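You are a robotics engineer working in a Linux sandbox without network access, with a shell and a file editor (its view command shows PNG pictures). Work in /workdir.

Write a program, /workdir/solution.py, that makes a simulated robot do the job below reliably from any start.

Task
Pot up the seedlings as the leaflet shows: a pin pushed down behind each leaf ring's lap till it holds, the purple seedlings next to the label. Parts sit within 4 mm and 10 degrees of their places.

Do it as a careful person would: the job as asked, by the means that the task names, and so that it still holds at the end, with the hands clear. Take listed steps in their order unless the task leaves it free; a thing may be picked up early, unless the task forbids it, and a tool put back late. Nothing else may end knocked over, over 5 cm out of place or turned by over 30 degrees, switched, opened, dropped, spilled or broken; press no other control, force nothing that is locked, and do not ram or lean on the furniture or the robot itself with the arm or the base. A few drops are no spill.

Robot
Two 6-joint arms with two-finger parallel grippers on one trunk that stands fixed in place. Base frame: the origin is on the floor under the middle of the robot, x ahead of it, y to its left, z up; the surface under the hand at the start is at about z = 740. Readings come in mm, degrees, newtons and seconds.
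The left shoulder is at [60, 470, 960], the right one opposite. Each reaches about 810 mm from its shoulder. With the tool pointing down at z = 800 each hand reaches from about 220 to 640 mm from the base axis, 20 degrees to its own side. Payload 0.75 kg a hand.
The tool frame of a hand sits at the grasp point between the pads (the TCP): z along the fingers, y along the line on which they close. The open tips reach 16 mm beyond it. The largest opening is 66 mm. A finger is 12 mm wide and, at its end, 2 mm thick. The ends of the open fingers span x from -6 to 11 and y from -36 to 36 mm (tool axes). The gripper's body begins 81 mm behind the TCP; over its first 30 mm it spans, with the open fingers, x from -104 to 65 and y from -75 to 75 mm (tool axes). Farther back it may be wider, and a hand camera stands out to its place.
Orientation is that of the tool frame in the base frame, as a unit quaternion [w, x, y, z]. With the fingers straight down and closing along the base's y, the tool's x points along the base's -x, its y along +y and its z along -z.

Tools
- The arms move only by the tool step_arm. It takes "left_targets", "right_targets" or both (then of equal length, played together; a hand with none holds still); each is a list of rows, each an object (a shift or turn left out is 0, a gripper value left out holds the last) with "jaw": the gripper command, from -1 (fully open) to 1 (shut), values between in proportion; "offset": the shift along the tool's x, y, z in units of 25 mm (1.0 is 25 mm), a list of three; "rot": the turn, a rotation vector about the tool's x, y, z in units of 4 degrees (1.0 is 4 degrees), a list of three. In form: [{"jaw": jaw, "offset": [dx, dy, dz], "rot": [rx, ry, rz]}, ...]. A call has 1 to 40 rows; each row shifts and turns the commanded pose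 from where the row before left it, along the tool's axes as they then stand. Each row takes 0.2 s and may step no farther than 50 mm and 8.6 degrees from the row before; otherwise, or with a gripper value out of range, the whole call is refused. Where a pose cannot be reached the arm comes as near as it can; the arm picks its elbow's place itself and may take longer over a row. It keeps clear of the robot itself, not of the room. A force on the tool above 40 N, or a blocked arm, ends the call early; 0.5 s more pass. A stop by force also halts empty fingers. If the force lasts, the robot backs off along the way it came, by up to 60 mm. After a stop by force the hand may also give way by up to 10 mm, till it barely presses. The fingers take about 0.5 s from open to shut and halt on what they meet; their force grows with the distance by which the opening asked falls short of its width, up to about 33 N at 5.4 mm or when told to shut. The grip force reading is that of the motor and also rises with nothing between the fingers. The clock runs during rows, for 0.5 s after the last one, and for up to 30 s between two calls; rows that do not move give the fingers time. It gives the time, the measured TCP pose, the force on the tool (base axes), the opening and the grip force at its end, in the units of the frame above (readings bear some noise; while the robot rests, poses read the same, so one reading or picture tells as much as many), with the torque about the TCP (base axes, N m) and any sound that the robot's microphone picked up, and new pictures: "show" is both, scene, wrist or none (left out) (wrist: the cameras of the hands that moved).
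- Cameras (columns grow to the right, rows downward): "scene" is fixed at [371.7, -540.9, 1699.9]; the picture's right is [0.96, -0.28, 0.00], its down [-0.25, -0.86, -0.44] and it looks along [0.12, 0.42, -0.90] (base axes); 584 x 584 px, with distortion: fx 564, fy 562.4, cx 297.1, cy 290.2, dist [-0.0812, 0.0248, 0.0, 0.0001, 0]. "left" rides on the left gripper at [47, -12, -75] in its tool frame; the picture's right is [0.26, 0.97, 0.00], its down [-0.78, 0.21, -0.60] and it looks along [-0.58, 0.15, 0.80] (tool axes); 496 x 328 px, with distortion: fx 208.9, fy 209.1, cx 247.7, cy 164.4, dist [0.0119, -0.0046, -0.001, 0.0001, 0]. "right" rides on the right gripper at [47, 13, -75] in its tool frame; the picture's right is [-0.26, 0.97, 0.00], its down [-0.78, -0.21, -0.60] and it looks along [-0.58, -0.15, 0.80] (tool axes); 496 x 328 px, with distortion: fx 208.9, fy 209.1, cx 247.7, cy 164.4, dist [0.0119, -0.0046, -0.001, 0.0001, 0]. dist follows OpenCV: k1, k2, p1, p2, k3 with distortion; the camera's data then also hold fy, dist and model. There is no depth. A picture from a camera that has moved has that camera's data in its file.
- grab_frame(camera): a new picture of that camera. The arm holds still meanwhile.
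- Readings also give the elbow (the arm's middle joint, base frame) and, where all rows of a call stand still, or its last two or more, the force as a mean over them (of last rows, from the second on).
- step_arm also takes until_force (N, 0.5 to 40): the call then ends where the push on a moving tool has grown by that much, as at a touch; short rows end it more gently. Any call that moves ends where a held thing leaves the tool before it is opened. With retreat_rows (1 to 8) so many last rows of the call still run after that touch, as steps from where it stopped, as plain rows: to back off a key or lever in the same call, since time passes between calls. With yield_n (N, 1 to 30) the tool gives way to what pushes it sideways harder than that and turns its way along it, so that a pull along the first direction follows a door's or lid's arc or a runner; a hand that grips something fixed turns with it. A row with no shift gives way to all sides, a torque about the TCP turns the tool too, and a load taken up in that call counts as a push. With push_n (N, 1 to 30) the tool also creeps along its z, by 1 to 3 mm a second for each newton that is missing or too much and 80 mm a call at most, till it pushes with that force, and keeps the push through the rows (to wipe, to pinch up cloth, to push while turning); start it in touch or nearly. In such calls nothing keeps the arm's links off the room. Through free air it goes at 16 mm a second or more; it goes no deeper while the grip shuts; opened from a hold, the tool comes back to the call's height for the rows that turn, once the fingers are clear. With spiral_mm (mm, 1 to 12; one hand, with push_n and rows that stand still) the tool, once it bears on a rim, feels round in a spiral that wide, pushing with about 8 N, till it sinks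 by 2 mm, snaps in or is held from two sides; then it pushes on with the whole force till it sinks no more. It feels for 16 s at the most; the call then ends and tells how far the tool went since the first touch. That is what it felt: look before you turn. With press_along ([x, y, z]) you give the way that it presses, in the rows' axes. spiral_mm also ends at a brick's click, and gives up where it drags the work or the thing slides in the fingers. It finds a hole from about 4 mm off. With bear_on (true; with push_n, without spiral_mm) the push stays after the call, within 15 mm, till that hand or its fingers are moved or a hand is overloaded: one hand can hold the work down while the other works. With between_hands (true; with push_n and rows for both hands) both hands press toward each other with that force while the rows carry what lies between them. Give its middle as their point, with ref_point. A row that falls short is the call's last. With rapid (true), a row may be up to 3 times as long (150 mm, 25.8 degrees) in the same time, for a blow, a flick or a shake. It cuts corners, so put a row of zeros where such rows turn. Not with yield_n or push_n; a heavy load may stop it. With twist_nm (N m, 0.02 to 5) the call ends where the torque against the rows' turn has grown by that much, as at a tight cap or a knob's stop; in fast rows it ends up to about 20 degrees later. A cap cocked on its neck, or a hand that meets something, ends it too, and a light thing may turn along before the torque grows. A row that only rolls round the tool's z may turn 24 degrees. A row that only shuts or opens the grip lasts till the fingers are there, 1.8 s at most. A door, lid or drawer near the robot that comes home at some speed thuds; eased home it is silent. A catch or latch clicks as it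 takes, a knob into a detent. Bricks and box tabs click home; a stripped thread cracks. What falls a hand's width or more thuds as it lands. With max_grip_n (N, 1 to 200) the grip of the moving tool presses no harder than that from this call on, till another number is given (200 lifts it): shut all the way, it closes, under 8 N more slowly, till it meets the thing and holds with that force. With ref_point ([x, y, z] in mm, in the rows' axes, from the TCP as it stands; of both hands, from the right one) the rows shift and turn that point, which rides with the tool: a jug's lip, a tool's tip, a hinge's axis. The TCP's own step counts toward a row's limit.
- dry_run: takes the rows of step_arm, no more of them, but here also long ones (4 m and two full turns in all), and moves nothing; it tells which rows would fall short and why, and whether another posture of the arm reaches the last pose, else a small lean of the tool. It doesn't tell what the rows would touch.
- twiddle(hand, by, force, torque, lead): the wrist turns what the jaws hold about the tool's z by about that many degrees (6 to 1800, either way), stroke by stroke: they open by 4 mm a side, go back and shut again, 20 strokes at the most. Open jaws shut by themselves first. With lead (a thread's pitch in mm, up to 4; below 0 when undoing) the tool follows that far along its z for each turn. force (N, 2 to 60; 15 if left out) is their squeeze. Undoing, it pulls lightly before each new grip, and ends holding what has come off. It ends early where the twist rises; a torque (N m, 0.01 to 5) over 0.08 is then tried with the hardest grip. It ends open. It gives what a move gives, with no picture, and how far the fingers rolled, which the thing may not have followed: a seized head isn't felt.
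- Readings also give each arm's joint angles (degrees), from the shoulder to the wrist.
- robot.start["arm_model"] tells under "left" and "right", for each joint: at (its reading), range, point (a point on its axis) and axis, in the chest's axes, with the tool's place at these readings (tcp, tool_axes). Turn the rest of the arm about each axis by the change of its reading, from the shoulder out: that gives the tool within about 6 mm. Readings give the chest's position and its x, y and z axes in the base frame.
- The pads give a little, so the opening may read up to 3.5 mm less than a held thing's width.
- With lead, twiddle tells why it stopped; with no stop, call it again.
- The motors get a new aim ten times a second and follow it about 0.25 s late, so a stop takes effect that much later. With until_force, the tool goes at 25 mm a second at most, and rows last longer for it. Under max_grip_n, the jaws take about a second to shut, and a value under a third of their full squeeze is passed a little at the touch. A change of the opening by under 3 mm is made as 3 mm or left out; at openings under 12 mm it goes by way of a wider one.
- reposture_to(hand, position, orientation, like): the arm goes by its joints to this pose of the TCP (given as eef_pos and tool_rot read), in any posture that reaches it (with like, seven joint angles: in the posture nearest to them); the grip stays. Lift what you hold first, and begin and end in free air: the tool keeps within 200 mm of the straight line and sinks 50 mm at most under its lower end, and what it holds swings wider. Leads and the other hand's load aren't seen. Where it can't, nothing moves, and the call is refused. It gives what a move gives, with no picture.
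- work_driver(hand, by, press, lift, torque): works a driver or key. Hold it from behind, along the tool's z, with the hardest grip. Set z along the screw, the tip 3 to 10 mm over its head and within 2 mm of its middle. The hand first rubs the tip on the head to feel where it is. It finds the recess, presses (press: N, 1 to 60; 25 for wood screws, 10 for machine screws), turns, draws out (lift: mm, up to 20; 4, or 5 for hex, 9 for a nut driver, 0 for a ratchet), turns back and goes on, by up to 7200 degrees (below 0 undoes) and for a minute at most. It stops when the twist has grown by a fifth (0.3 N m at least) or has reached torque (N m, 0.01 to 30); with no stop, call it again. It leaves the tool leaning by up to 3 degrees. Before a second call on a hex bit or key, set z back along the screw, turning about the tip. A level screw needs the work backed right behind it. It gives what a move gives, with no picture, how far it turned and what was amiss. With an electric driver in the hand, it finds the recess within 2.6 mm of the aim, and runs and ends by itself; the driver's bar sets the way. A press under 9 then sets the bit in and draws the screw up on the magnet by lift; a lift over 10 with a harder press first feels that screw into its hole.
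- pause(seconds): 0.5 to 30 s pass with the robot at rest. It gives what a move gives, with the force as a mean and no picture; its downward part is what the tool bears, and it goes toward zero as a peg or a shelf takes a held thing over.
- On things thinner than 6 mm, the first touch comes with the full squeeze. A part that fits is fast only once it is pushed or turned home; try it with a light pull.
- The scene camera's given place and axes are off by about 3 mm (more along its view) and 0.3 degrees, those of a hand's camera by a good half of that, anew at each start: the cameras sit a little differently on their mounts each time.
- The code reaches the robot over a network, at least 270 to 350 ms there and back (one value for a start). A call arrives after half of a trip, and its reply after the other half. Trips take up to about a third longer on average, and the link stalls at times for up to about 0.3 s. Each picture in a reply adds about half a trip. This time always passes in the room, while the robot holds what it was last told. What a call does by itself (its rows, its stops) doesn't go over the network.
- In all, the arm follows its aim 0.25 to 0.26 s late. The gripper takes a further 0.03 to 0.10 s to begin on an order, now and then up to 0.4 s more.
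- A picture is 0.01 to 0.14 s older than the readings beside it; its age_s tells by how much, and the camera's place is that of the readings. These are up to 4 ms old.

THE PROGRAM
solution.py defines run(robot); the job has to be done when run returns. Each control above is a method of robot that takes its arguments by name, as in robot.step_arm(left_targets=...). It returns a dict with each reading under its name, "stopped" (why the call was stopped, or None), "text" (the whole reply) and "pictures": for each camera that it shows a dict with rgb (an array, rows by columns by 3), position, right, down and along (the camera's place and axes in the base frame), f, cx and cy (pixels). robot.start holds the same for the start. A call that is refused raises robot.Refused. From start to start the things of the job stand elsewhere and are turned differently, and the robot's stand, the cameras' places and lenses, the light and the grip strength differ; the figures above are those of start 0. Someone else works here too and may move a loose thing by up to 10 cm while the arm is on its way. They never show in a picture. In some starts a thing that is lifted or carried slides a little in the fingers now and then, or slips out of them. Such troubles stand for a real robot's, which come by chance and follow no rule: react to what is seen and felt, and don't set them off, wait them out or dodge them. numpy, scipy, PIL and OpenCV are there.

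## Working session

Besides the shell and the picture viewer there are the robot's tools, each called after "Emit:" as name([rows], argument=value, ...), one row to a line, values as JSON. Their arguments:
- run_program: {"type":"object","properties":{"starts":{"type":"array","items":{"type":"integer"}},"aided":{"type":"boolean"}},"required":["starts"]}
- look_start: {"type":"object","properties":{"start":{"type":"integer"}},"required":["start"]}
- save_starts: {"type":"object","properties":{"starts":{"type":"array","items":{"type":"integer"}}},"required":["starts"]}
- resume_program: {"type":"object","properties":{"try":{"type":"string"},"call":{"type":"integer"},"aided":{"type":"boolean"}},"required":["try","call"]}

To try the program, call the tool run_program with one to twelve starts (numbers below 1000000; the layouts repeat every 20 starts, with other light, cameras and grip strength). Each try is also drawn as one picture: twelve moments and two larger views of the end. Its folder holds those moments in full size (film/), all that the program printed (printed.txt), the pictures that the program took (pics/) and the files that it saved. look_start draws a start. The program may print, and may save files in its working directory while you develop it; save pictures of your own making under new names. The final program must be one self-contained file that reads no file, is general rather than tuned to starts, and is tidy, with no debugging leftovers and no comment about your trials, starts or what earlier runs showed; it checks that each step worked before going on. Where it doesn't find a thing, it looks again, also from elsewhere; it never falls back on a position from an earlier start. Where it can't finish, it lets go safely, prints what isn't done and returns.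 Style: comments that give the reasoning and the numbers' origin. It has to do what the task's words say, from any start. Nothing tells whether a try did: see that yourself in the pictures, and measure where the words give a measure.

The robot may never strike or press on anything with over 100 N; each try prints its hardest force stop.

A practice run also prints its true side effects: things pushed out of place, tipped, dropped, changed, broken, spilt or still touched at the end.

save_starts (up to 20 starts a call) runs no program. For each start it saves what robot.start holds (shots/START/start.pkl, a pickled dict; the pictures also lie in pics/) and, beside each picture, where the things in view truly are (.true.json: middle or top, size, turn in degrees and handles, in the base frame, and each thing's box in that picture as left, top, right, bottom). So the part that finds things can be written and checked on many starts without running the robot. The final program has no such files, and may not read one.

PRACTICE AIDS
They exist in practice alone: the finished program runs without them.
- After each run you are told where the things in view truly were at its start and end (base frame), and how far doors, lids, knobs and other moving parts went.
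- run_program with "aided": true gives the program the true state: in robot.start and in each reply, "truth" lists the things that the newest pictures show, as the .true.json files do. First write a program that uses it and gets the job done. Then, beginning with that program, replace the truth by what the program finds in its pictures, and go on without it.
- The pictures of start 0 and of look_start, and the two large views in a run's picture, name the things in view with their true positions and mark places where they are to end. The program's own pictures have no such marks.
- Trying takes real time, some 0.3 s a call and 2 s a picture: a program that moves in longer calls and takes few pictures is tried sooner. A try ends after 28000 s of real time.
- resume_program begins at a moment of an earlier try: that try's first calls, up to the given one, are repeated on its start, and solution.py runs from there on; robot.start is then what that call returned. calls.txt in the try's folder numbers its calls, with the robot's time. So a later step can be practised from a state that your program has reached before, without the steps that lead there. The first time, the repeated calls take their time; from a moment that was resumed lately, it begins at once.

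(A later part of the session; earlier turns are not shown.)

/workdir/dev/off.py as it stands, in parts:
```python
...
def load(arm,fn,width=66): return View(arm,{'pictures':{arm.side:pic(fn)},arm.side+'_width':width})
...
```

```bash
cd /workdir && cat src/s4*.py src/s5*.py src/s6*.py
```

```text
# ---------------------------------------------------------------------------
# The tray. Its frame: x along the rows, y from the front toward the label.
# The sizes of all things were measured in hand camera pictures.
# ---------------------------------------------------------------------------
TABLE = 740.0
FLOOR = TABLE + 8  # the tray's plate and both boards are this high
COLLAR = FLOOR + 10
TRAY_HALF = np.array([115.0, 90.0])
SOCKETS = np.array([[x, y, 0.0] for y in (25, -45) for x in (70, 0, -70)])  # label's row first
SLOT = np.array([0.0, 75.0, TABLE + 34])


def corners(pose, z=0.0):
    return placed([[*TRAY_HALF * s, z] for s in ((1, 1), (-1, 1), (-1, -1), (1, -1))], pose)


def tray_curves(view, values):
    """The plate's outline on the green mat, and the tops of the collars' dark walls."""
    curves, outline = [], corners(values[:3])
    for a, b in zip(outline, np.roll(outline, -1, 0)):
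        side_seen = np.cross(b - a, view.eye - a)[2] < 0
        curves.append(Curve(line(a, b, 50) + UP * (TABLE if side_seen else FLOOR), view.greenness, "rise", 3))
    for socket in placed(SOCKETS, values[:3]):
        near = bearing(view.eye - socket)
        curves.append(Curve(arc(at(socket, COLLAR), 23.75, near, 70, 12), view.light, "fall", 4))
        curves.append(Curve(arc(at(socket, COLLAR - 2.2), 20.1, near + 180, 70, 12), view.light, "rise", 4))
    return shifted(curves, at(values, FLOOR), *values[3:])


def fit_tray(view, pose, rough=False, lift=0.0):
    """Values: x, y, yaw, and how far the tray seems raised and tilted. None if it isn't there.

    `rough` allows for an arm that is not calibrated yet.
    """
    level = [15, 4, 4] if rough else [1.5, 0.4, 0.4]
    fit = Fit(view, lambda v: tray_curves(view, v)[:4], [*pose, 0, 0, 0], [15, 15, 5, *level],
              (20, 14, 8, 4) if rough else (10, 6, 4), np.array([*pose, lift, 0, 0]))
    fit = Fit(view, lambda v: tray_curves(view, v), [*pose, 0, 0, 0], [30, 30, 10, *level], (5, 3, 2, 2), fit.values)
    (outline, outline_seen), (collars, collars_seen) = fit.share_of(0, 4), fit.share_of(4, 16)
    good = outline > 0.5 and outline_seen > 25 and (collars > 0.5 or collars_seen < 10 and not rough)
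    return fit if good and fit.scatter[:2].max() < 1.5 else None


def search_tray(view, rough=False):
    """Look all over a picture for a grey rectangle of the tray's size with green round it."""
    cell, yaws, fits = 5.0, np.arange(0, 180, 5), []
    x, y = np.meshgrid(*[np.arange(-34, 35) * cell] * 2, indexing="ij")
    for lift in (0, -25, 25) if rough else (0,):  # a camera that is tilted sees it too large or small
        green, seen, grid = view.plan(view.greenness - view.grey(view.greenness), (470, 40), FLOOR + lift, 350, cell)
        scores = []
        for c, s, _ in map(heading, yaws):
            outside = np.maximum(np.abs(c * x + s * y) - TRAY_HALF[0], np.abs(c * y - s * x) - TRAY_HALF[1])
            scores.append(local_mean(np.clip(green, 0, 30), seen, (outside > 3) & (outside < 22), 0.3)
                          - local_mean(np.minimum(np.abs(green), 30), seen, outside < -3, 0.4))
        fits += [fit_tray(view, (*grid[i, j, :2], yaws[k] - flip), rough, lift)
                 for k, i, j in peaks(np.array(scores), 3, 7) for flip in (0, 180)]
    return max(filter(None, fits), key=lambda fit: fit.hit.sum(), default=None)


def calibrate(arm, sightings):
    """Fit the joints' offsets to (view, fit) pairs of the resting tray. Returns its pose and each view's misfit."""
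    measured = []  # the hand's pose in the tray's frame
    for view, fit in sightings:
        x, y, yaw, lift, tilt_x, tilt_y = fit.values
        axes = turn([tilt_x, tilt_y, 0]) @ about_z(yaw)
        measured.append((view.joints, axes.T @ (fit.tool.place - [x, y, FLOOR + lift]), axes.T @ fit.tool.axes))
    first = sightings[-1][1].values[:3]

    def misses(v):
        error, pose = v[:9], v[9:]
        parts = []
        for joints, place, axes in measured:
            true_place, true_axes = arm.pose_at(joints, error)
            parts += [(placed(place, pose) + FLOOR * UP - true_place) / 0.6,
                      turn_of(about_z(pose[2]) @ axes @ true_axes.T) / 0.15]
        # As the robot's description says, the readings are some degrees off but only some
        # millimetres at the tips.
        parts += [error / [1.5, 0.5, 0.7, 4, 2, 3, 20, 20, 20],
                  (arm.pose_at(joints, error)[0] - arm.forward(joints)[0]) / 8,
                  (pose - first) / 100]
        return np.concatenate(parts)

    solution = least_squares(misses, np.r_[arm.error, first], loss="soft_l1", f_scale=1.5)
    arm.error = solution.x[:9]
    for view, _ in sightings:
        view.correct()
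    return solution.x[9:], np.abs(solution.fun[:6 * len(measured)]).reshape(-1, 6).max(1)


class Mat:
    """Map of the mat as far as the boards leave it free. The tray is kept on it, and so on the table."""

    CELL = 3.0

    def __init__(self, views, tray):
        mat = wood = looks = 0
        for view in views:
            green, seen, self.grid = view.plan(view.greenness - view.grey(view.greenness), tray, TABLE, 330, self.CELL)
            warm = view.plan(view.warmth - view.grey(view.warmth), tray, TABLE, 330, self.CELL)[0]
            mat = mat + (seen & (green > 12) & (warm < 0))  # leaves are a warmer green
            wood, looks = wood + (seen & (green < -5) & (warm > 15)), looks + seen
        mat, wood = (cv2.morphologyEx((votes > 0.45 * looks).astype(np.uint8), cv2.MORPH_OPEN, np.ones((size, size)))
                     for votes, size in ((mat, 3), (wood, 7)))
        # Only the green patches that reach up to the tray are mat; it goes on under the tray.
        labels = cv2.connectedComponents(mat)[1]
        beside = (np.abs((self.grid - at(tray, TABLE)) @ about_z(tray[2]))[..., :2] < TRAY_HALF + 25).all(-1)
        cells = cv2.findNonZero(np.isin(labels, labels[beside & (mat > 0)]).astype(np.uint8))
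        if cells is None or len(cells) * self.CELL ** 2 < 30000:
            raise Trouble("the mat under the tray is not seen")
        free = cv2.fillConvexPoly(np.zeros_like(mat), cv2.convexHull(cells), 1) * (1 - wood)
        self.room_map = cv2.distanceTransform(free, cv2.DIST_L2, 5) * self.CELL

    def room(self, points):
        """How far points are from the mat's edge or a board."""
        return sample(self.room_map, (np.asarray(points)[..., :2] - self.grid[0, 0, :2])[..., ::-1] / self.CELL)

    def places(self, least):
        return self.grid[self.room_map >= least]


# ---------------------------------------------------------------------------
# The parts. Each kind knows its shape, how it looks and how it is to be held:
#   HEIGHT   of its frame's origin above its foot
#   IN_HAND  where that origin is to lie in the tool frame
#   FACINGS  directions in its own frame that the hand may face, the best first
#   OPENING  of the fingers that come down on it; GRIP: the opening and force that hold it
#   CARRY    height of the TCP at which it clears all that can be in its way
# ---------------------------------------------------------------------------
SEAT = COLLAR - 4  # what stands in a collar rests at this height


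class Part(Body):
    @property
    def foot(self):
        return self.point([0, 0, -self.HEIGHT])

    def squashed(self, points, view, share):
        """Points of the part in the base frame, when the fingers squash it by that share of its width."""
        across = view.tool.axes[:, 1]
        return self.point(points) - share * np.outer(points @ self.axes.T @ across, across)

    @classmethod
    def distinct(cls, found):
        """Drop what was found twice or not at all."""
        parts = []
        for part in filter(None, found):
            if all(apart(part.place, other.place) > 20 for other in parts):
                parts.append(part)
        return parts


class Ring(Part):
    """Its frame lies in the middle of its rim, the lap toward -y."""

    NAME, HEIGHT, RADIUS = "ring", 34.0, 19.0
    IN_HAND = np.array([3.5, 0.0, 0.0])  # the tips reach 15 mm down its wall, and stay above the collar
    FACINGS = (125, 110, 90, 70, 55)  # the fingers beside the lap, which the camera then sees
    OPENING, GRIP, CARRY = 58.0, (34.8, 4), 838.0  # that is about 1.5 N; squashed by 6 mm, the leaf stays bent
    POCKET = np.array([0.0, -21.2, 0.0])  # middle of the gap behind the lap
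    RIM = circle((0, 0, 0), 17.75, 60)  # the pale cut edge of the leaf
    LAP = np.array([(18.2 + 5.1 * np.cos(np.radians(90 * a / 24)) ** 2) * heading(a - 90)
                    for a in np.linspace(-17, 17, 13)])

    def hulls(self):
        return [self.point(np.r_[circle((0, 0, 0), 20, 16), circle((0, 0, -self.HEIGHT), 20, 16), self.LAP])]

    def fit(self, view, spread=(8, 8, 3, 1, 1), reaches=(8, 5, 3), lap_known=False, gripped=False):
        """The ring as the picture shows it, or None. If its lap isn't seen, `sure` is false and the yaw is kept."""
        def shaped(points, values):
            return self.moved(values).squashed(points, view, values[6] / (2 * self.RADIUS))

        def rim(values):
            return [Curve(shaped(self.RIM, values), view.light, "line", 5)]

        def lap(values):
            return [Curve(shaped(self.LAP, values), view.light, "line", 4)]

        # The last value says by how much the fingers squash the ring.
        squash, doubt = (2 * self.RADIUS - 0.5 - view.width, 1.0) if gripped else (0.0, 0.01)
        fit = Fit(view, rim, np.r_[np.zeros(6), squash], [*spread, 0.01, doubt], reaches)
        if fit.share < 0.7 or fit.seen.sum() < 18:
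            return None
        yaws = np.arange(-24, 25, 2) if lap_known else np.arange(-180, 180, 3)
        start = max((np.r_[fit.values[:5], yaw, fit.values[6]] for yaw in yaws), key=lambda v: strength(view, lap(v), 4))
        both = Fit(view, lambda v: rim(v) + lap(v), np.r_[np.zeros(5), start[5], squash], [*spread, 10, doubt],
                   (2, 1.5), start)
        share, seen = both.share_of(1)
        sure = share > 0.75 and seen >= 8
        ring = self.moved((both if sure else fit).values)
        ring.sure, ring.match = sure, both if sure else fit
        return ring

    def fit_held(self, view):
        return self.fit(view, (3, 3, 2, 1.5, 1.5), lap_known=True, gripped=True)

    @classmethod
    def search(cls, view, centre, half, level=FLOOR):
        """Upright rings round a place: a pale circle of the right size with darker green in it."""
        ridge = view.light - cv2.GaussianBlur(view.light, (0, 0), 1.6)
        ridge, seen, grid = view.plan(np.clip(ridge, 0, 8), centre, level + cls.HEIGHT, half, 1.0)
        leaf = view.plan(view.leaf(), centre, level + cls.HEIGHT, half, 1.0)[0]
        radius = np.hypot(*np.meshgrid(*[np.arange(-22, 23)] * 2))
        score = local_mean(ridge, seen, np.abs(radius - 17.75) < 1.3, 0.6) * local_mean(leaf, seen, radius < 21, 0.5)
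        return cls.distinct(cls(grid[index], np.eye(3)).fit(view, (3, 3, 3, 1, 1), (4, 3, 2))
                            for index in peaks(score, 9, 25) if score[index] > 0.25)


def straw(view):
    """High where the picture is pale and orange, as the pins are against wood, tray and leaf."""
    return 0.7 * view.warmth - 0.6 * view.greenness + 0.4 * view.light


def streak(view, image, points, along):
    """By how much the image is higher at points than on both sides of a pin lying `along`."""
    side = 3.2 * unit(np.cross(along, points - view.eye))
    return view.read(image, points) - np.maximum(view.read(image, points + side), view.read(image, points - side))


class Pin(Part):
    """Its frame lies at its blunt end, z up along it."""

    NAME, HEIGHT, RADIUS = "pin", 40.0, 1.5
    IN_HAND = np.array([4.0, 0.0, 7.0])  # the pads hold its last 9 mm; 18 stay above the ring
    FACINGS = (165, 150, 135)  # the lap beside it, so the camera sees best where the pocket is narrow
    OPENING, GRIP, CARRY = 24.0, (0.0, 200), 865.0
    SHOWS = 24.0  # this much of it stands out of its holder
    DEPTH = 23.3  # of its point under the ring's rim when it snaps in
    sure = True

    def hulls(self):
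        return [self.point(np.r_[circle((0, 0, 0), 2, 6), circle((0, 0, -self.HEIGHT), 2, 6)])]

    @staticmethod
    def score(view, tops, along, shows):
        """How much the picture looks like a pin whose end is at `tops` and that shows that far."""
        def level(image, distances):
            return np.array([np.tanh(streak(view, image, tops - d * along, along) / 25) * 25 for d in distances])

        image, shaft = straw(view), np.linspace(1, shows - 2, 8)
        score = np.sort(level(image, shaft), 0)[1:].mean(0) - np.maximum(level(image, (-3, -6, -9)), 0).mean(0)
        return np.minimum(score, 3 * level(view.warmth, shaft).mean(0))  # a board's edge is pale, but no warmer

    @classmethod
    def search(cls, view, centre, half, level=FLOOR):
        """Pins that stand in their holders: pale upright lines that end at the right height."""
        grid = view.plan(view.light, centre, level + cls.HEIGHT, half, 1.0)[2]
        # Straight under the camera a pin is only a dot, and far off it is too thin.
        distance = np.linalg.norm(grid - view.eye, axis=-1)
        usable = view.sees(grid) & view.sees(grid - cls.SHOWS * UP) & (distance < 270)
        usable &= np.linalg.norm((grid - view.eye)[..., :2], axis=-1) > 0.2 * distance
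        warm, seen, _ = view.plan(view.warmth - view.grey(view.warmth), centre, level, half, 1.0)
        green = view.plan(view.greenness - view.grey(view.greenness), centre, level, half, 1.0)[0]
        usable &= local_mean((warm > 10) & (green < -3), seen, np.ones((21, 21)), 0.5) > 0.8  # on wood
        score = np.full(usable.shape, np.nan)
        score[usable] = cls.score(view, grid[usable], UP, cls.SHOWS)
        return [cls(grid[index], np.eye(3)) for index in peaks(np.where(score > 11, score, np.nan), 12, 31)]

    def fit(self, view):
        found = self.search(view, self.place, 15)
        return self.put(found[0].place, self.axes) if found else None

    def fit_held(self, view):
        """The pin in the hand, from the outline of its pointed end. None if it is gone.

        One picture can't tell how far it sticks out, so that is taken as it was.
        """
        held, image, everywhere = self.within(view.tool), straw(view), np.ones_like(view.free)

        def body(values):
            top = held.place + [0, values[2] - held.place[1], 0]
            up = unit(top - [*values[:2], held.foot[2]])
            front = unit(np.cross(held.axes[:, 1], up))
            return held.put(top, np.c_[front, np.cross(up, front), up]).carried(view.tool)

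        def outline(values):
            pin, curves = body(values), []
            side = unit(np.cross(pin.axes[:, 2], pin.place - view.eye))
            for sign, kind in (-1, "rise"), (1, "fall"):
                shaft, neck, point = (pin.foot + up * pin.axes[:, 2] + sign * radius * side
                                      for up, radius in ((20, self.RADIUS), (7, self.RADIUS), (0, 0.2)))
                curves += [Curve(line(a, b, 8), image, kind, 8, everywhere) for a, b in ((shaft, neck), (neck, point))]
            return curves

        guesses = [np.array([x, y, y]) for x in held.foot[0] + np.arange(-15, 16) for y in np.arange(-3, 3.1, 0.5)]
        fit = Fit(view, outline, max(guesses, key=lambda v: strength(view, outline(v), 6)), [3, 2, 1], (2, 1.5, 1.5))
        if fit.share < 0.7:
            return None
        pin = body(fit.values)
        pin.match = fit
        return pin
```

```bash
cd /workdir && cat src/s7*.py src/s8*.py
```

```text
def leaf_outline(centre, half_axes, slopes):
    flat = circle((0, 0, 0), 1, 20)[:, :2] * half_axes
    return centre + np.c_[flat, flat @ slopes]


class Seedling(Part):
    """Its frame lies on top of its plug, the big leaves along y and the small one toward x."""

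    NAME, HEIGHT, RADII = "seedling", 40.0, (13.85, 16.6)  # the plug tapers toward its foot
    IN_HAND = np.array([3.5, 0.0, 6.0])  # the tips reach 10 mm down the plug
    FACINGS = (90, -90, 75, 105, -75, -105, 60, 120, -60, -120)  # the fingers pass between the big leaves
    OPENING, GRIP, CARRY = 48.0, (0.0, 6), 892.0  # the soft plug gives by 4 mm at that
    LEAVES = (leaf_outline((0, 15, 34), (8.3, 9), (0, 0.28)), leaf_outline((0, -15, 34.7), (8, 9), (0, -0.34)),
              leaf_outline((5.6, 1.8, 35.2), (3.4, 4.7), (1.5, 0.3)))
    sure = True

    def __init__(self, place, axes, colour):
        super().__init__(place, axes)
        self.colour = colour

    def hulls(self):
        plug = np.r_[circle((0, 0, -self.HEIGHT), self.RADII[0], 16), circle((0, 0, 0), self.RADII[1], 16)]
        return [self.point(plug), self.point(np.concatenate([*self.LEAVES, [[0, 0, 0]]]))]

    def plug_outline(self, eye):
        """The plug's outline as seen from a place, in its own frame, counterclockwise."""
        (low, high), foot, eye = self.RADII, np.array([0, 0, -self.HEIGHT]), self.local(eye)
        near = bearing(eye)
        half = np.degrees(np.arccos(min((high + (high - low) * eye[2] / self.HEIGHT) / np.hypot(*eye[:2]), 1)))
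        top = arc((0, 0, 0), high, near + 180, 175 - half, 30)
        if half < 25:
            return [top]
        bottom = arc(foot, low, near, half, 14)
        return [top, line(top[-1], bottom[0], 6), bottom, line(bottom[-1], top[0], 6)]

    def fit(self, view, spread=(8, 8, 3, 1, 1, 20), reaches=(9, 6, 4, 2.5, 2), gripped=False):
        """The seedling as the outlines of its big leaves and its plug show it, or None."""
        tint = view.tint(self.colour)
        soil = view.light + 1.5 * view.greenness  # the plug is darker than wood and redder than mat or leaf
        bare = view.free * (cv2.dilate(tint, np.ones((5, 5))) < 10)
        plug = self.plug_outline(view.eye)

        def outline(values):
            shaped = [self.moved(values).squashed(points, view, values[6] / 30) for points in (*self.LEAVES[:2], *plug)]
            return ([Curve(points, tint, "fall", 6) for points in shaped[:2]]
                    + [Curve(points, soil, "rise", 8, bare) for points in shaped[2:]])

        squash, doubt = (30 - view.width, 1.5) if gripped else (0.0, 0.01)
        fit = Fit(view, outline, np.r_[np.zeros(6), squash], [*spread, doubt], reaches)
        seedling = self.moved(fit.values)
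        seedling.match, (plug_share, plug_seen) = fit, fit.share_of(2, 2 + len(plug))
        leafy = all((view.read(tint, seedling.point((leaf + leaf.mean(0)) / 2)) > 10).mean() > 0.6 for leaf in self.LEAVES[:2])
        return seedling if leafy and fit.share_of(0, 2)[0] > 0.4 and plug_share * plug_seen >= 8 else None

    def fit_held(self, view):
        return self.fit(view, (3, 3, 3, 3, 3, 6), gripped=True)

    def small_leaf(self, view):
        return view.read(view.tint(self.colour), self.point((self.LEAVES[2] + self.LEAVES[2].mean(0)) / 2)).mean()

    @classmethod
    def search(cls, view, centre, half, level=FLOOR):
        """Upright seedlings round a place: two leaves of one colour, 30 mm apart."""
        found, yaws = [], np.arange(0, 180, 10)
        x, y = np.meshgrid(*[np.arange(-15, 16) * 2.0] * 2, indexing="ij")
        for colour in "green", "purple":
            leafy, seen, grid = view.plan((view.tint(colour) > 12).astype(np.float32), centre, level + 74, half, 2.0)
            scores = []
            for c, s, _ in map(heading, yaws):
                off = np.hypot(c * x + s * y, np.abs(c * y - s * x) - 15)
                scores.append(local_mean(leafy, seen, off < 7, 0.9) - local_mean(leafy, seen, (off > 11) & (off < 15), 0.5))
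            for k, i, j in peaks(np.where(np.array(scores) > 0.45, scores, np.nan), 6, (37, 15, 15)):
                seedling = cls(at(grid[i, j], level + cls.HEIGHT), about_z(yaws[k]), colour).fit(view, reaches=(5, 3, 2))
                if seedling:
                    found.append(max(seedling, seedling.upright(180), key=lambda way: way.small_leaf(view)))
        return cls.distinct(found)


class Label(Part):
    """Its frame lies in the middle of its upper edge, x along the plate. Both faces are alike."""

    NAME, HEIGHT = "label", 82.0
    IN_HAND = np.array([3.5, 0.0, -2.0])
    FACINGS = (90, -90)  # held by its edges, so that the hand may lean as far as the reach asks for
    OPENING, GRIP, CARRY = OPEN, (0.0, 6), 930.0
    OUTLINE = np.array([[7, 0, -58], [7, 0, -33], [28, 0, -33], [28, 0, 0], [-28, 0, 0], [-28, 0, -33], [-7, 0, -33],
                        [-7, 0, -58]], float)  # as far as it shows above its holder
    sure = True

    def hulls(self):
        stem = [[x, 0, z] for x in (-7, 7) for z in (-33, -self.HEIGHT)]
        return [self.point([p + [0, y, 0] for p in np.array(piece) for y in (-1, 1)]) for piece in (self.OUTLINE[2:6], stem)]

    def fit(self, view, spread=(8, 8, 3, 2, 2, 15), reaches=(10, 7, 4, 2.5, 2)):
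        tint, eye, edges = view.tint("yellow"), self.local(view.eye), []
        for a, b in zip(self.OUTLINE, self.OUTLINE[1:]):
            # Of an edge that is turned toward the camera, the far face makes the outline.
            far = np.cross([0, 1, 0], b - a) @ (eye - a) > 0
            edges.append(line(a, b, 8) + [0, np.sign(eye[1]) * (-1 if far else 1), 0])

        def outline(values):
            return [Curve(self.moved(values).point(edge), tint, "fall" if eye[1] < 0 else "rise", 8) for edge in edges]

        fit = Fit(view, outline, np.zeros(6), spread, reaches)
        label = self.moved(fit.values)
        label.match = fit
        return label if fit.share > 0.7 and fit.hit.sum() > 24 else None

    def fit_held(self, view):
        return self.fit(view, (3, 3, 3, 6, 6, 3))

    @classmethod
    def search(cls, view, centre, half, level=FLOOR):
        """The upright label: a yellow patch, and the pose near it that covers it best."""
        red, green, blue = np.moveaxis(view.balanced(), 2, 0)
        yellow = (blue < 0.55 * green) & (red > green) & (green > 0.75 * red) & (view.light > 60) & (view.free > 0)
        _, patches, stats, middles = cv2.connectedComponentsWithStats(yellow.astype(np.uint8))
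        found = []
        for index in 1 + np.nonzero(stats[1:, cv2.CC_STAT_AREA] > 120)[0]:
            top = at(view.on_level(middles[index], level + cls.HEIGHT - 21), level + cls.HEIGHT)

            def overlap(label):
                plate, stem = (view.silhouette(hull) for hull in label.hulls())
                return ((plate | stem) & (patches == index)).sum() / ((plate | stem) | (patches == index)).sum()

            if apart(top, centre) < half:
                found.append(max((cls(top, about_z(yaw)) for yaw in range(0, 180, 6)), key=overlap).fit(view))
        return cls.distinct(found)


# ---------------------------------------------------------------------------
# The job
# ---------------------------------------------------------------------------
CLEAR = 870.0  # from this height of the TCP the empty fingers clear leaves, label and card
WORK_YAW = -180.0  # the tray's label side toward the right arm, its front toward the left
PINCH = np.array([3.0, 0.0, 8.0])  # middle of the pads' lower part, in the tool frame


def view_pose(arm, target, facing, lean, height):
    """A hand pose whose camera sees the target above the fingers, where nothing hides it."""
    axes = attitude(facing, lean)
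    eye_height = height + (axes @ arm.mount)[2]
    eye = at(target - heading(facing) * (eye_height - target[2]) * np.tan(np.radians(lean + 16)), eye_height)
    return arm.within_reach(eye - axes @ arm.mount, axes), axes


def look_at(arm, target, twist=0.0, lean=5.0, height=900.0, clear=CLEAR):
    """Take a picture of a place; `twist` turns the hand away from the arm's own direction."""
    target = np.asarray(target, float)
    return arm.travel(*view_pose(arm, target, arm.facing(target) + twist, lean, height), clear, look=True)


def plan_grip(arm, in_tool, facings, places, most_lean=30):
    """The most upright hold on a thing with which the arm has room at all these places of it.

    `in_tool` is where the thing's origin is to lie in the hand; `facings` are the hand's
    directions in the thing's own frame, the best first.
    """
    for lean in range(0, most_lean + 1, 2):
        for facing in facings:
            held = Body(in_tool, attitude(facing, lean).T)
            if all(arm.slack(*place.raised(up).hand_pose(held)) > 0 for place in places for up in (0, 50)):
                return held
    raise Trouble(f"it is out of the {arm.side} arm's reach")


def park(arm):
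    arm.travel(arm.shoulder + [250, 0, 10], DOWN, 930)


class Job:
    def __init__(self, robot):
        self.left, self.right = Arm(robot, "left"), Arm(robot, "right")
        self.tray = self.mat = None
        self.rings = {}  # what sits in the tray, by socket, in the tray's frame
        self.loose_rings, self.loose_pins = [], []

    # -- getting one's bearings --

    def find_tray(self, arm, rough=False):
        """Look for the tray from high up, from one place after another."""
        middle = np.array([470.0, 40.0, FLOOR]) if self.tray is None else at(self.tray, FLOOR)
        for dx, dy, twist in (0, 0, 0), (0, 0, 40), (-70, 70, -40), (-70, -70, 0), (60, 70, 20), (60, -70, -20):
            view = look_at(arm, middle + [dx, dy, 0], twist, 12, 970)
            fit = search_tray(view, rough)
            if fit:
                return view, fit
        raise Trouble("the tray is not seen")

    def get_bearings(self, arm):
        """Calibrate an arm and its camera on the tray. Returns the pictures taken."""
        side = np.sign(arm.shoulder[1])
        for _ in range(3):
            view, fit = self.find_tray(arm, rough=True)
            tray = fit.values[:3]
            # Each joint's offset shows only if the views differ in that joint.
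            views = [view] + [look_at(arm, at(tray, FLOOR), side * twist, lean, height) for twist, lean, height in (
                (-55, 15, 900), (-20, 30, 880), (0, 0, 870), (35, 15, 870), (75, 25, 900), (60, 0, 930))]
            boards = [look_at(arm, at(tray + [-40, side * reach, 0], FLOOR), twist, 0, 960)
                      for reach, twist in ((200, 0), (330, 0))]
            calibrate_mount(arm, views + boards)
            for _ in range(2):  # the second round starts from better guesses
                sightings = []
                for view in views:
                    view.correct()
                    fit = fit_tray(view, tray, rough=True) or search_tray(view, rough=True)
                    if fit:
                        fit.values[2] = tray[2] + wrap(fit.values[2] - tray[2])
                        sightings.append((view, fit))
                        tray, misses = calibrate(arm, sightings)
            if len(sightings) >= 5 and np.sort(misses)[-2] < 6:
                self.tray = tray
                for view in views + boards:
                    view.correct()
                return views + boards
        raise Trouble(f"the {arm.side} camera's pictures of the tray do not agree")

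    def track_tray(self, view):
        """Update the tray's pose from a picture. Returns how far it has moved, or None."""
        for ring in self.rings.values():
            view.hide(ring_hull(self.on_tray(ring)))
        fit = fit_tray(view, self.tray) or search_tray(view)
        if not fit:
            return None
        before, self.tray = self.tray, fit.values[:3]
        return float(np.linalg.norm(corners(self.tray) - corners(before), axis=1).max())

    def on_tray(self, body):
        """A body that is given in the tray's frame, in the base frame."""
        return Body(placed(body.place, self.tray), about_z(self.tray[2]) @ body.axes)

    def in_tray(self, body):
        back = about_z(-self.tray[2])
        return Body(back @ (body.place - at(self.tray, 0)), back @ body.axes)

    def see_tray(self):
        if self.track_tray(look_at(self.left, at(self.tray, FLOOR), 0, 10, 900)) is None:
            self.tray = self.find_tray(self.left)[1].values[:3]

    # -- step 1: the tray --

    def work_place(self):
        """Where on the mat the left hand reaches all collars, and the right one the slot, most upright."""
        middles, outline = self.mat.places(90), corners((0, 0, WORK_YAW))
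        edge = np.concatenate([np.linspace(a, b, 8) for a, b in zip(outline, np.roll(outline, 1, 0))])
        middles = middles[self.mat.room(middles[:, None] + edge).min(1) > 10]
        if not len(middles):
            raise Trouble("there is no room for the tray on the mat")
        sockets = middles[:, None] + placed(SOCKETS, (0, 0, WORK_YAW))
        left = self.left.lean_for(sockets, self.left.facing(middles.mean(0))).max(1)
        right = self.right.lean_for(middles + placed(SLOT, (0, 0, WORK_YAW)), WORK_YAW + 270)
        # Pins want an upright hand more than the label does.
        effort = np.maximum(left, (right - 12) / 2) + 0.01 * middles[:, 0]
        return np.r_[middles[effort.argmin(), :2], WORK_YAW]

    def drag_tray(self, goals):
        """Slide the tray through some poses, a finger hooked into each of two neighbouring collars.

        A single round collar would twist in the fingers.
        """
        arm = self.left

        def hand_path(between, facing, lean, rows_each):
            poses = [self.tray]
            for goal in goals:
                change = np.r_[(goal - poses[-1])[:2], wrap(goal[2] - poses[-1][2])]
                rows = rows_each * max(np.linalg.norm(change[:2]) / 10, abs(change[2]) / 3)
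                poses += list(poses[-1] + np.outer(eased(rows), change))
            turned = [attitude(pose[2] + facing, lean) for pose in poses]
            return [(at(placed(between, pose), FLOOR + 3) - axes @ TIP, axes) for pose, axes in zip(poses, turned)]

        pairs = [((SOCKETS[a] + SOCKETS[b]) / 2, bearing(SOCKETS[a] - SOCKETS[b]) + side)
                 for a, b in ((1, 4), (4, 5), (1, 2), (3, 4), (0, 1), (2, 5)) for side in (90, -90)]
        plan = next(((*pair, lean) for lean in range(0, 40, 4) for pair in pairs
                     if all(arm.slack(*pose) > 1 for pose in hand_path(*pair, lean, 0.1))), None)
        if plan is None:
            raise Trouble("the tray is out of reach")
        place, axes = hand_path(*plan, 0)[0]
        moved = self.track_tray(arm.travel(place + 55 * UP, axes, CLEAR, look=True))
        if moved is None or moved > 15:
            return
        path = hand_path(*plan, 1)
        arm.move(*path[0], step=8)
        arm.jaws(0, 20, 8)
        if abs(arm.width - 31) < 4:  # the collars' bores are 30 mm apart
            arm.follow([arm.joints_for(*pose) for pose in path[1:]], free=False)
            self.tray = goals[-1]
        arm.jaws(OPEN)

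    def fetch_tray(self):
        """Bring the tray within reach. It is turned where the mat has most room."""
        goal = self.work_place()
        roomy = self.mat.places(min(self.mat.room_map.max() - 3, np.hypot(*TRAY_HALF) + 18))
        middle = roomy[np.linalg.norm(roomy[:, :2] - goal[:2], axis=1).argmin(), :2]
        for _ in range(8):
            twist = abs(wrap(goal[2] - self.tray[2]))
            if twist < 7 and apart(goal, self.tray) < 16:
                return
            self.drag_tray([goal] if twist < 15 else [np.r_[middle, self.tray[2]], np.r_[middle, goal[2]]])
            self.see_tray()
        raise Trouble("the tray does not follow the hand")
```

```bash
cd /workdir && cat tmp/src_ctx4a/s9a_rings.py tmp/src_ctx4a/s9b_pins.py; cat dev/dbg.py dev/e14.py dev/mk.sh dev/last.sh dev/t.sh
```

```text
    # -- step 2: the rings --

    def find_rings(self):
        """Look over the board on the left until it has shown as many rings as are still needed."""
        self.loose_rings = []
        for x, y in (350, 380), (480, 380), (350, 480), (480, 480), (350, 260), (480, 260):
            view = look_at(self.left, (x, y, RIM), 0, 5, 930)
            for ring in search_rings(view, (x + 30, y), 170):
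                known = self.loose_rings + [self.on_tray(r) for r in self.rings.values()]
                if all(apart(ring.place, other.place) > 25 for other in known):
                    self.loose_rings.append(ring)
            if len(self.loose_rings) + len(self.rings) >= 6:
                break
        if not self.loose_rings:
            raise Trouble("no ring is seen")

    def take_ring(self, ring, seat):
        """Grip a ring across, the fingers beside its lap. Returns it in the hand's frame."""
        arm = self.left
        ring = Body(ring.place, about_z(ring.yaw))
        for _ in range(4):
            held = plan_grip(arm, RING_IN_HAND, (125, 110, 90, 70, 55), (ring, seat))
            view = arm.travel(*ring.raised(45).hand_pose(held), RING_CARRY, look=True)
            seen = fit_ring(view, Body(ring.place, about_z(ring.yaw)), [8, 8, 3, 1, 1])
            if not seen:
                raise Trouble("the ring is no longer where it was")
            settled = seen.lap and apart(seen.place, ring.place) < 6 and abs(wrap(seen.yaw - ring.yaw)) < 10
            ring = Body(seen.place, about_z(seen.yaw + 60 * (not seen.lap)))
            if settled:
                break
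        else:
            raise Trouble("the ring's lap is not seen")
        place, axes = ring.hand_pose(held)
        arm.move(place + 25 * UP, axes)
        arm.bring(held.place, ring.place, axes, 1.2)
        arm.jaws(RING_GAP, 4, 6)
        return held

    def seat_ring(self, socket):
        arm, seat = self.left, Body(SOCKETS[socket] + (SEAT + RING_HEIGHT) * UP, np.eye(3))
        if not self.loose_rings:
            self.find_rings()
        held = self.take_ring(self.loose_rings.pop(0), self.on_tray(seat))
        above = 34.0
        for _ in range(4):
            view = arm.travel(*self.on_tray(seat).raised(above).hand_pose(held), RING_CARRY * (above > 30), look=True)
            ring = fit_ring(view, held.carried(view), [3, 1.5, 2, 1.5, 1.5], lap_known=True, gripped=True)
            if not ring:
                raise Trouble("the ring is no longer in the hand")
            held = ring.in_hand(view)
            view.hide(ring_hull(ring))
            moved = self.track_tray(view)
            if moved is None:
                self.see_tray()
                moved = np.inf
            if above < 30 and moved < 3:
                break
            above = 34.0 if moved > 10 else 12.0
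        goal = self.on_tray(seat)
        axes = goal.hand_pose(held)[1]
        foot = held.point([0, 0, -RING_HEIGHT])
        arm.bring(foot, at(goal.place, COLLAR + 3), axes, step=4.0)
        arm.trim(foot, at(goal.place, COLLAR - 1.5), 0.9)
        arm.jaws(52, rows=3)
        arm.opening = OPEN
        view = arm.move(arm.place + 50 * UP, look=True)
        ring = fit_ring(view, goal, [3, 3, 3, 2, 2], lap_known=True)
        if not ring:
            raise Trouble("the ring is not in its collar")
        self.rings[socket] = self.in_tray(ring)

    # -- step 3: the pins --

    def find_pins(self):
        """Look over the board from the left, so that the row of pins runs across the picture."""
        self.loose_pins = []
        for y, x in itertools.product((270, 350, 210, 430), (400, 520)):
            view = self.left.travel(*view_pose(self.left, np.array([x, y, RIM]), -70, 5, 875), CLEAR, look=True)
            for pin in search_pins(view, (x, y), 170):
                if all(apart(pin.place, other.place) > 20 for other in self.loose_pins):
                    self.loose_pins.append(pin)
            if self.loose_pins:
                return
        raise Trouble("no pin is seen")

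    def take_pin(self, pin, lean):
        arm = self.left
        axes = attitude(arm.facing(pin.place) - 20, lean)
        for _ in range(3):
            view = arm.travel(pin.place + 35 * UP - axes @ PIN_IN_HAND, axes, 830, look=True)
            seen = search_pins(view, pin.place, 30)
            if not seen:
                raise Trouble("the pin is no longer where it was")
            moved, pin = apart(seen[0].place, pin.place), seen[0]
            if moved < 8:
                break
        arm.opening = 16
        arm.bring(PIN_IN_HAND, pin.place, axes, 1.0)
        arm.jaws(0)
        return Body(arm.axes.T @ (pin.place - arm.place), arm.axes.T)
np.set_printoptions(precision=2,suppress=True,linewidth=200)
_dbg=open('dbg.txt','w')
def log(*a): print(*a,file=_dbg,flush=True)
def things(r,key): return [t for t in r['truth'] if key in t['name']]
def say(a,tag=''):
    log(tag,'t=%.1f'%a.reply['time'],a.side[0],a.place,'F',a.force,'w',a.width,'g',a.reply[a.side+'_grip_force'],'cmd-q',a.command-a.joints,a.reply['stopped'])
import pickle
LOG=[]
_vi=View.__init__
def _view_init(self,arm):
    _vi(self,arm);self.n=len(LOG)
    import inspect
    tag='/'.join(f.function for f in inspect.stack()[2:8] if f.function not in('send','follow','travel','move','look','run','<listcomp>','<module>','wrapper'))
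    LOG.append(dict(side=arm.side,tag=tag,reply=arm.reply,error=arm.error.copy(),mount=arm.mount.copy()));log('  view',self.n,tag,'t=%.0f'%arm.reply['time'])
View.__init__=_view_init
def trace(cls,name,show=lambda self,a,r:r):
    f=getattr(cls,name)
    def wrapper(self,*a,**k):
        try: r=f(self,*a,**k)
        except Trouble as e: log(name,'TROUBLE',e);raise
        log(name,show(self,a,r));return r
    setattr(cls,name,wrapper)
_rd=Arm.read
def _read(self,reply):
    _rd(self,reply)
    if reply.get('stopped'): log(' STOP',self.side,reply['stopped'][:90],self.place,self.width,reply[self.side+'_grip_force'])
    for w in ('click','thud','crack','snap'):
        if w in reply.get('text',''):
            i=reply['text'].index(w);log(' SOUND',reply['text'][max(0,i-60):i+60].replace('\n',' '))
Arm.read=_read
def _pack(o):
    if isinstance(o,(Job,Arm,Mat,Body)): return ('OBJ',type(o).__name__,{k:_pack(v) for k,v in vars(o).items() if k not in('robot','fit','reply','view')})
    if isinstance(o,dict): return {k:_pack(v) for k,v in o.items()}
    if isinstance(o,list): return [_pack(v) for v in o]
    return o
def _unpack(o):
    if isinstance(o,tuple) and len(o)==3 and isinstance(o[0],str) and o[0]=='OBJ':
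        x=object.__new__(globals()[o[1]]);vars(x).update({k:_unpack(v) for k,v in o[2].items()});return x
    if isinstance(o,dict): return {k:_unpack(v) for k,v in o.items()}
    if isinstance(o,list): return [_unpack(v) for v in o]
    return o
def checkpoint(j,name,robot):
    t=max(j.left.reply['time'],j.right.reply['time'])
    pickle.dump((_pack(j),t,vars(robot).get('first',robot.start)),open(name+'.state','wb'));log('CHECKPOINT',name,'t=%.1f'%t)
def restore(robot):
    import glob
    best=None
    for f in sorted(glob.glob('/workdir/runs/*/*.state')):
        s=pickle.load(open(f,'rb'))
        if np.abs(s[0][2]['left'][2]['joints']-Arm.__dict__['inverse'](_unpack(s[0][2]['left']),*_pose(robot.start,'left'))).max()<0.6 and abs(s[1]-robot.start['time'])<8 and (best is None or abs(s[1]-robot.start['time'])<=abs(best[1]-robot.start['time'])): best=s;log('state',f)
    j=_unpack(best[0]);robot.first=best[2]
    for k,v in vars(Job(type('R',(),{'start':best[2]}))).items(): vars(j).setdefault(k,v)
    for a in j.left,j.right:
        for k,v in vars(Arm(type('R',(),{'start':best[2]}),a.side)).items(): vars(a).setdefault(k,v)
        a.robot=robot;a.read(robot.start)
    return j
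def _pose(reply,side):
    w,*v=unit(np.array(reply[side+'_tool_rot']));return np.array(reply[side+'_eef_pos']),turn(unit(np.array(v))*2*np.degrees(np.arctan2(np.linalg.norm(v),w)))
def dump(robot): pickle.dump(dict(start=vars(robot).get('first',robot.start),log=LOG),open('log.pkl','wb'))
def B(b): return None if b is None else (b.place.round(1),round(float(b.yaw),1),round(b.tilt,1))
def tru(arm,key,near):
    T=[t for t in arm.reply.get('truth',[]) if key in t['name']]
    if not T: return None
    t=min(T,key=lambda t:apart(t['centre'],near));return (t['centre'],t['yaw'],t['tilt']) if apart(t['centre'],near)<45 else None
_fo=Arm.follow
_mv=open('moves.txt','w')
def _follow(self,path,*a,**k):
    q0=self.joints.copy();r=_fo(self,path,*a,**k)
    print('t=%.0f'%self.reply['time'],self.side[0],'want',path[-1]-q0,'short',path[-1]-self.joints,'mid',self.leads.mean(0),file=_mv,flush=True);return r
Arm.follow=_follow
def logtrims():
    _tr=Arm.trim
    def _trim(self,in_tool,target,*a,**k):
        m0=target-self.point(in_tool);t0=self.reply['time'];_tr(self,in_tool,target,*a,**k);log(' trim',m0,'->',target-self.point(in_tool),'%.1fs'%(self.reply['time']-t0))
    Arm.trim=_trim
def run(robot):
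    j=Job(robot);a=j.right
    try:
        for x in j.left,j.right: x.reposture(x.shoulder+[250,0,10],DOWN)
        j.get_bearings(a);t=tru(a,'tray',j.tray);log(j.tray,t)
        S=[t for t in robot.start['truth'] if 'seedling' in t['name']];L=[t for t in robot.start['truth'] if 'label' in t['name']][0]
        def orbit(c,poses):
            for f,lean,h in poses:
                p,A=view_pose(a,c,f,lean,h)
                if a.slack(p,A)>-3: a.travel(p,A,h,look=True)
        near=sorted(S,key=lambda t:apart(t['centre'],a.shoulder))
        for s in near[:2]:
            log(s);orbit(at(s['centre'],800),[(f,l,852) for f,l in((-130,5),(-90,25),(-45,5),(0,35),(0,-14),(45,5),(90,25),(135,5))])
        orbit(at(L['centre'],800),[(f,l,860) for f,l in((-30,10),(10,30),(50,10),(90,0))])
        for s,force in zip(sorted(near[:6],key=lambda t:t['name']),(3,5,8,12,12,12)):
            if force>10 and s is not sorted(near[:6],key=lambda t:t['name'])[3]: continue
            facing=min((wrap(s['yaw']+90),wrap(s['yaw']-90)),key=abs);A=attitude(facing,0);c=at(s['centre'],783)
            a.opening=OPEN;a.travel(c+60*UP-A@TIP,A,850,look=True);a.bring(TIP,c,A,1.);a.look()
            a.jaws(0,force,8,look=True);log(s['name'],force,'w',a.width,a.reply['right_grip_force'],a.point(TIP),tru(a,'seedl',c))
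            a.move(a.place+30*UP,look=True);log('  up w',a.width,a.reply['right_grip_force'],a.point(TIP),tru(a,'seedl',c))
            a.move(a.place-30*UP,step=6,free=False);a.jaws(OPEN);a.move(a.place+60*UP,look=True);log('  after',tru(a,'seedl',c))
    except Trouble as e: log('TROUBLE',e)
    finally: dump(robot)
#!/bin/sh
cd /workdir; cat src/s*.py > solution.py; [ -n "$1" ] && cat dev/dbg.py dev/$1.py >> solution.py; python3 -m py_compile solution.py && echo built
#!/bin/sh
# print dbg of the newest run call
cd /workdir; n=$(ls runs | tail -1 | cut -d_ -f1); for d in runs/${n}_*; do echo == $d; grep -v '^  view' $d/dbg.txt | grep -E "${1:-.}" | sed 's/array//g;s/np.float64//g' | cut -c1-${3:-220} | tail -${2:-40}; done
#!/bin/sh
cd /workdir; rm -f tmp/a.png; (echo "exec(open('dev/off.py').read())"; cat) > tmp/t.py; python3 tmp/t.py 2>&1 | tail -${1:-60}
```

View /workdir/start0/pics/000_scene.png

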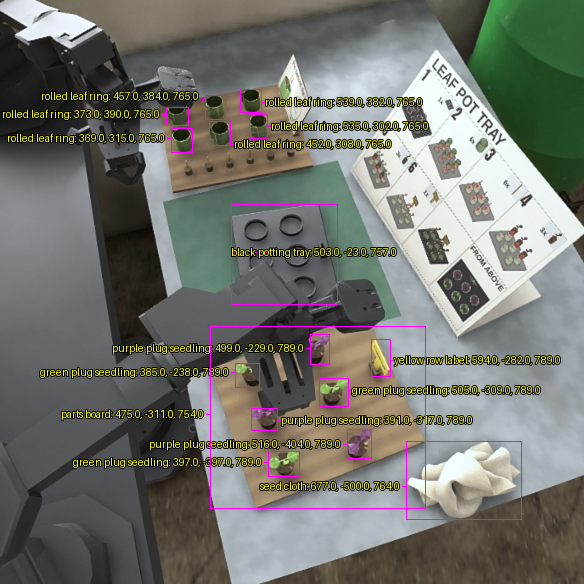

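```bash
cd /workdir && cat dev/off.py && python3 - <<'E'
import json,glob
for s in range(20):
    T=json.load(open(glob.glob(f'shots/{s}/pics/*scene.true.json')[0]))
    T=T if isinstance(T,list) else T.get('things',T)
    if s==0:
        for t in T: print({k:v for k,v in t.items() if k!='box'})
E
```

```text
"""offline helpers: load the source parts and saved views"""
import glob,pickle,json,sys,numpy as np,cv2
open('/workdir/tmp/all.py','w').write(''.join(open(f).read() for f in sorted(glob.glob('/workdir/src/s*.py'))))
exec(compile(open('/workdir/tmp/all.py').read(),'/workdir/tmp/all.py','exec'))
class FakeRobot:
    def __init__(s,start): s.start=pickle.load(open(f'/workdir/shots/{start%20}/start.pkl','rb')) if isinstance(start,int) else start
def truth(start):
    out={}
    for c in('scene','left','right'):
        for t in json.load(open(f'/workdir/shots/{start%20}/pics/000_{c}.true.json'))['things']: out[(t['name'],tuple(t['centre']))]=t
    return list(out.values())
def pic(fn):
    c=json.load(open(fn+'.json'));c['rgb']=cv2.imread(fn+'.png')[...,::-1].copy();c['position']=np.array(c['position']);return c
def load(arm,fn,width=66): return View(arm,{'pictures':{arm.side:pic(fn)},arm.side+'_width':width})
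def draw(view,fit=None,pts=(),sc=2,crop=None,gain=1,text=None,mask=False):
    im=np.clip(view.rgb[...,::-1]*gain,0,255).astype(np.uint8)
    if mask: im[view.free<.5,0]=160
    im=cv2.resize(im,None,fx=sc,fy=sc,interpolation=cv2.INTER_CUBIC)
    def dot(u,col):
        if np.abs(u).max()<3000: cv2.circle(im,(int(round(((u[0]+.5)*sc-.5)*16)),int(round(((u[1]+.5)*sc-.5)*16))),17,col,-1,cv2.LINE_AA,4)
    for f in (fit if isinstance(fit,list) else [fit] if fit else []):
        for u,h,s in zip(view.project(np.concatenate([c.points for c in f.curves])),f.hit,f.seen):
            if s: dot(u,(255,255,0) if h else (0,0,255))
    for P in pts:
        for u in view.project(np.atleast_2d(P)): dot(u,(255,0,255))
    if crop: im=im[int(crop[1]*sc):int(crop[3]*sc),int(crop[0]*sc):int(crop[2]*sc)].copy()
    if text is not None: cv2.putText(im,str(text),(3,14),0,.5,(0,255,255))
    return im
def sheet(ims,cols,fn='/workdir/tmp/a.png'):
    h=max(i.shape[0] for i in ims);w=max(i.shape[1] for i in ims)
    ims=[cv2.copyMakeBorder(i,0,h-i.shape[0],0,w-i.shape[1],0) for i in ims]
    while len(ims)%cols: ims.append(np.zeros_like(ims[0]))
    cv2.imwrite(fn,np.vstack([np.hstack(ims[i:i+cols]) for i in range(0,len(ims),cols)]))
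np.set_printoptions(precision=2,suppress=True,linewidth=170)
def view_of(arm,reply): arm.read(reply);return View(arm)
def views_of(run,side,tag=None):
    d=pickle.load(open(f'/workdir/runs/{run}/log.pkl','rb'));arm=Arm(FakeRobot(d['start']),side)
    L=[l for l in d['log'] if l['side']==side];V=[view_of(arm,l['reply']) for l in L]
    for v,l in zip(V,L): v.log=l
    calibrate_mount(arm,V)
    return arm,[v for v in V if tag in(None,v.log['tag'])]

def calibrated(st,side):
    t=[t for t in truth(st) if 'tray' in t['name']][0];pose=np.array([*t['centre'][:2],t['yaw']])
    arm,V=views_of(f'010_start{st}',side);S=[(v,fit_tray(v,pose,True)) for v in V if v.log['tag']=='tray']
    p,_=calibrate(arm,[s for s in S if s[1]][:7]);arm.error[6:8]+=pose[:2]-p[:2];[v.correct() for v in V];return arm,V

class Run:
    """views of a run with the calibration they had then"""
    def __init__(s,name):
        d=pickle.load(open(glob.glob(f'/workdir/runs/{name}*/log.pkl')[0],'rb'));s.log=d['log'];s.start=d['start'];s.robot=FakeRobot(d['start'])
    def __getitem__(s,n):
        l=s.log[n];arm=Arm(s.robot,l['side']);arm.error=l['error'];arm.mount=l['mount'];v=view_of(arm,l['reply']);v.log=l;v.n=n;return v
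    def tagged(s,tag): return [s[n] for n,l in enumerate(s.log) if tag in l['tag']]
def tr(v,key): return [t for t in v.log['reply'].get('truth',[]) if key in t['name']]
{'name': 'black potting tray', 'centre': [503.0, -23.0, 757.0], 'size': [230.0, 180.0, 34.0], 'yaw': -97.0, 'tilt': 0, 'foot_top_z': [740.0, 774.0]}
{'name': 'rolled leaf ring', 'centre': [373.0, 390.0, 765.0], 'size': [38.0, 43.0, 34.0], 'yaw': -78.0, 'tilt': 0, 'foot_top_z': [748.0, 782.0]}
{'name': 'green plug seedling', 'centre': [385.0, -238.0, 789.0], 'size': [33.0, 46.0, 81.0], 'yaw': -86.0, 'tilt': 0, 'foot_top_z': [748.0, 829.0]}
{'name': 'rolled leaf ring', 'centre': [369.0, 315.0, 765.0], 'size': [38.0, 43.0, 34.0], 'yaw': -133.0, 'tilt': 0, 'foot_top_z': [748.0, 782.0]}
{'name': 'green plug seedling', 'centre': [505.0, -309.0, 789.0], 'size': [33.0, 46.0, 81.0], 'yaw': -86.0, 'tilt': 0, 'foot_top_z': [748.0, 829.0]}
{'name': 'rolled leaf ring', 'centre': [457.0, 384.0, 765.0], 'size': [38.0, 43.0, 34.0], 'yaw': -33.0, 'tilt': 0, 'foot_top_z': [748.0, 782.0]}
{'name': 'green plug seedling', 'centre': [397.0, -397.0, 789.0], 'size': [33.0, 46.0, 81.0], 'yaw': -86.0, 'tilt': 0, 'foot_top_z': [748.0, 829.0]}
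{'name': 'rolled leaf ring', 'centre': [452.0, 308.0, 765.0], 'size': [38.0, 43.0, 34.0], 'yaw': -88.0, 'tilt': 0, 'foot_top_z': [748.0, 782.0]}
{'name': 'purple plug seedling', 'centre': [499.0, -229.0, 789.0], 'size': [33.0, 46.0, 81.0], 'yaw': -86.0, 'tilt': 0, 'foot_top_z': [748.0, 829.0]}
{'name': 'rolled leaf ring', 'centre': [539.0, 382.0, 765.0], 'size': [38.0, 43.0, 34.0], 'yaw': -113.0, 'tilt': 0, 'foot_top_z': [748.0, 782.0]}
{'name': 'purple plug seedling', 'centre': [391.0, -317.0, 789.0], 'size': [33.0, 46.0, 81.0], 'yaw': -86.0, 'tilt': 0, 'foot_top_z': [748.0, 829.0]}
{'name': 'rolled leaf ring', 'centre': [535.0, 302.0, 765.0], 'size': [38.0, 43.0, 34.0], 'yaw': -58.0, 'tilt': 0, 'foot_top_z': [748.0, 782.0]}
{'name': 'purple plug seedling', 'centre': [516.0, -404.0, 789.0], 'size': [33.0, 46.0, 81.0], 'yaw': 121.0, 'tilt': 0, 'foot_top_z': [748.0, 829.0]}
{'name': 'yellow row label', 'centre': [594.0, -282.0, 789.0], 'size': [56.0, 2.0, 82.0], 'yaw': -86.0, 'tilt': 2, 'foot_top_z': [748.0, 830.0]}
{'name': 'parts board', 'centre': [475.0, -311.0, 754.0], 'size': [250.0, 300.0, 28.0], 'yaw': -86.0, 'tilt': 0, 'foot_top_z': [740.0, 768.0]}
{'name': 'seed cloth', 'centre': [677.0, -500.0, 764.0], 'corners': [[627.0, -546.0, 748.0], [769.0, -518.0, 741.0], [728.0, -454.0, 753.0], [578.0, -481.0, 754.0]], 'top_z': 813.0, 'own_corners': [[578.0, -481.0, 754.0], [652.0, -509.0, 741.0], [769.0, -518.0, 741.0], [669.0, -460.0, 778.0]], 'lies_open': 0.14}
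```

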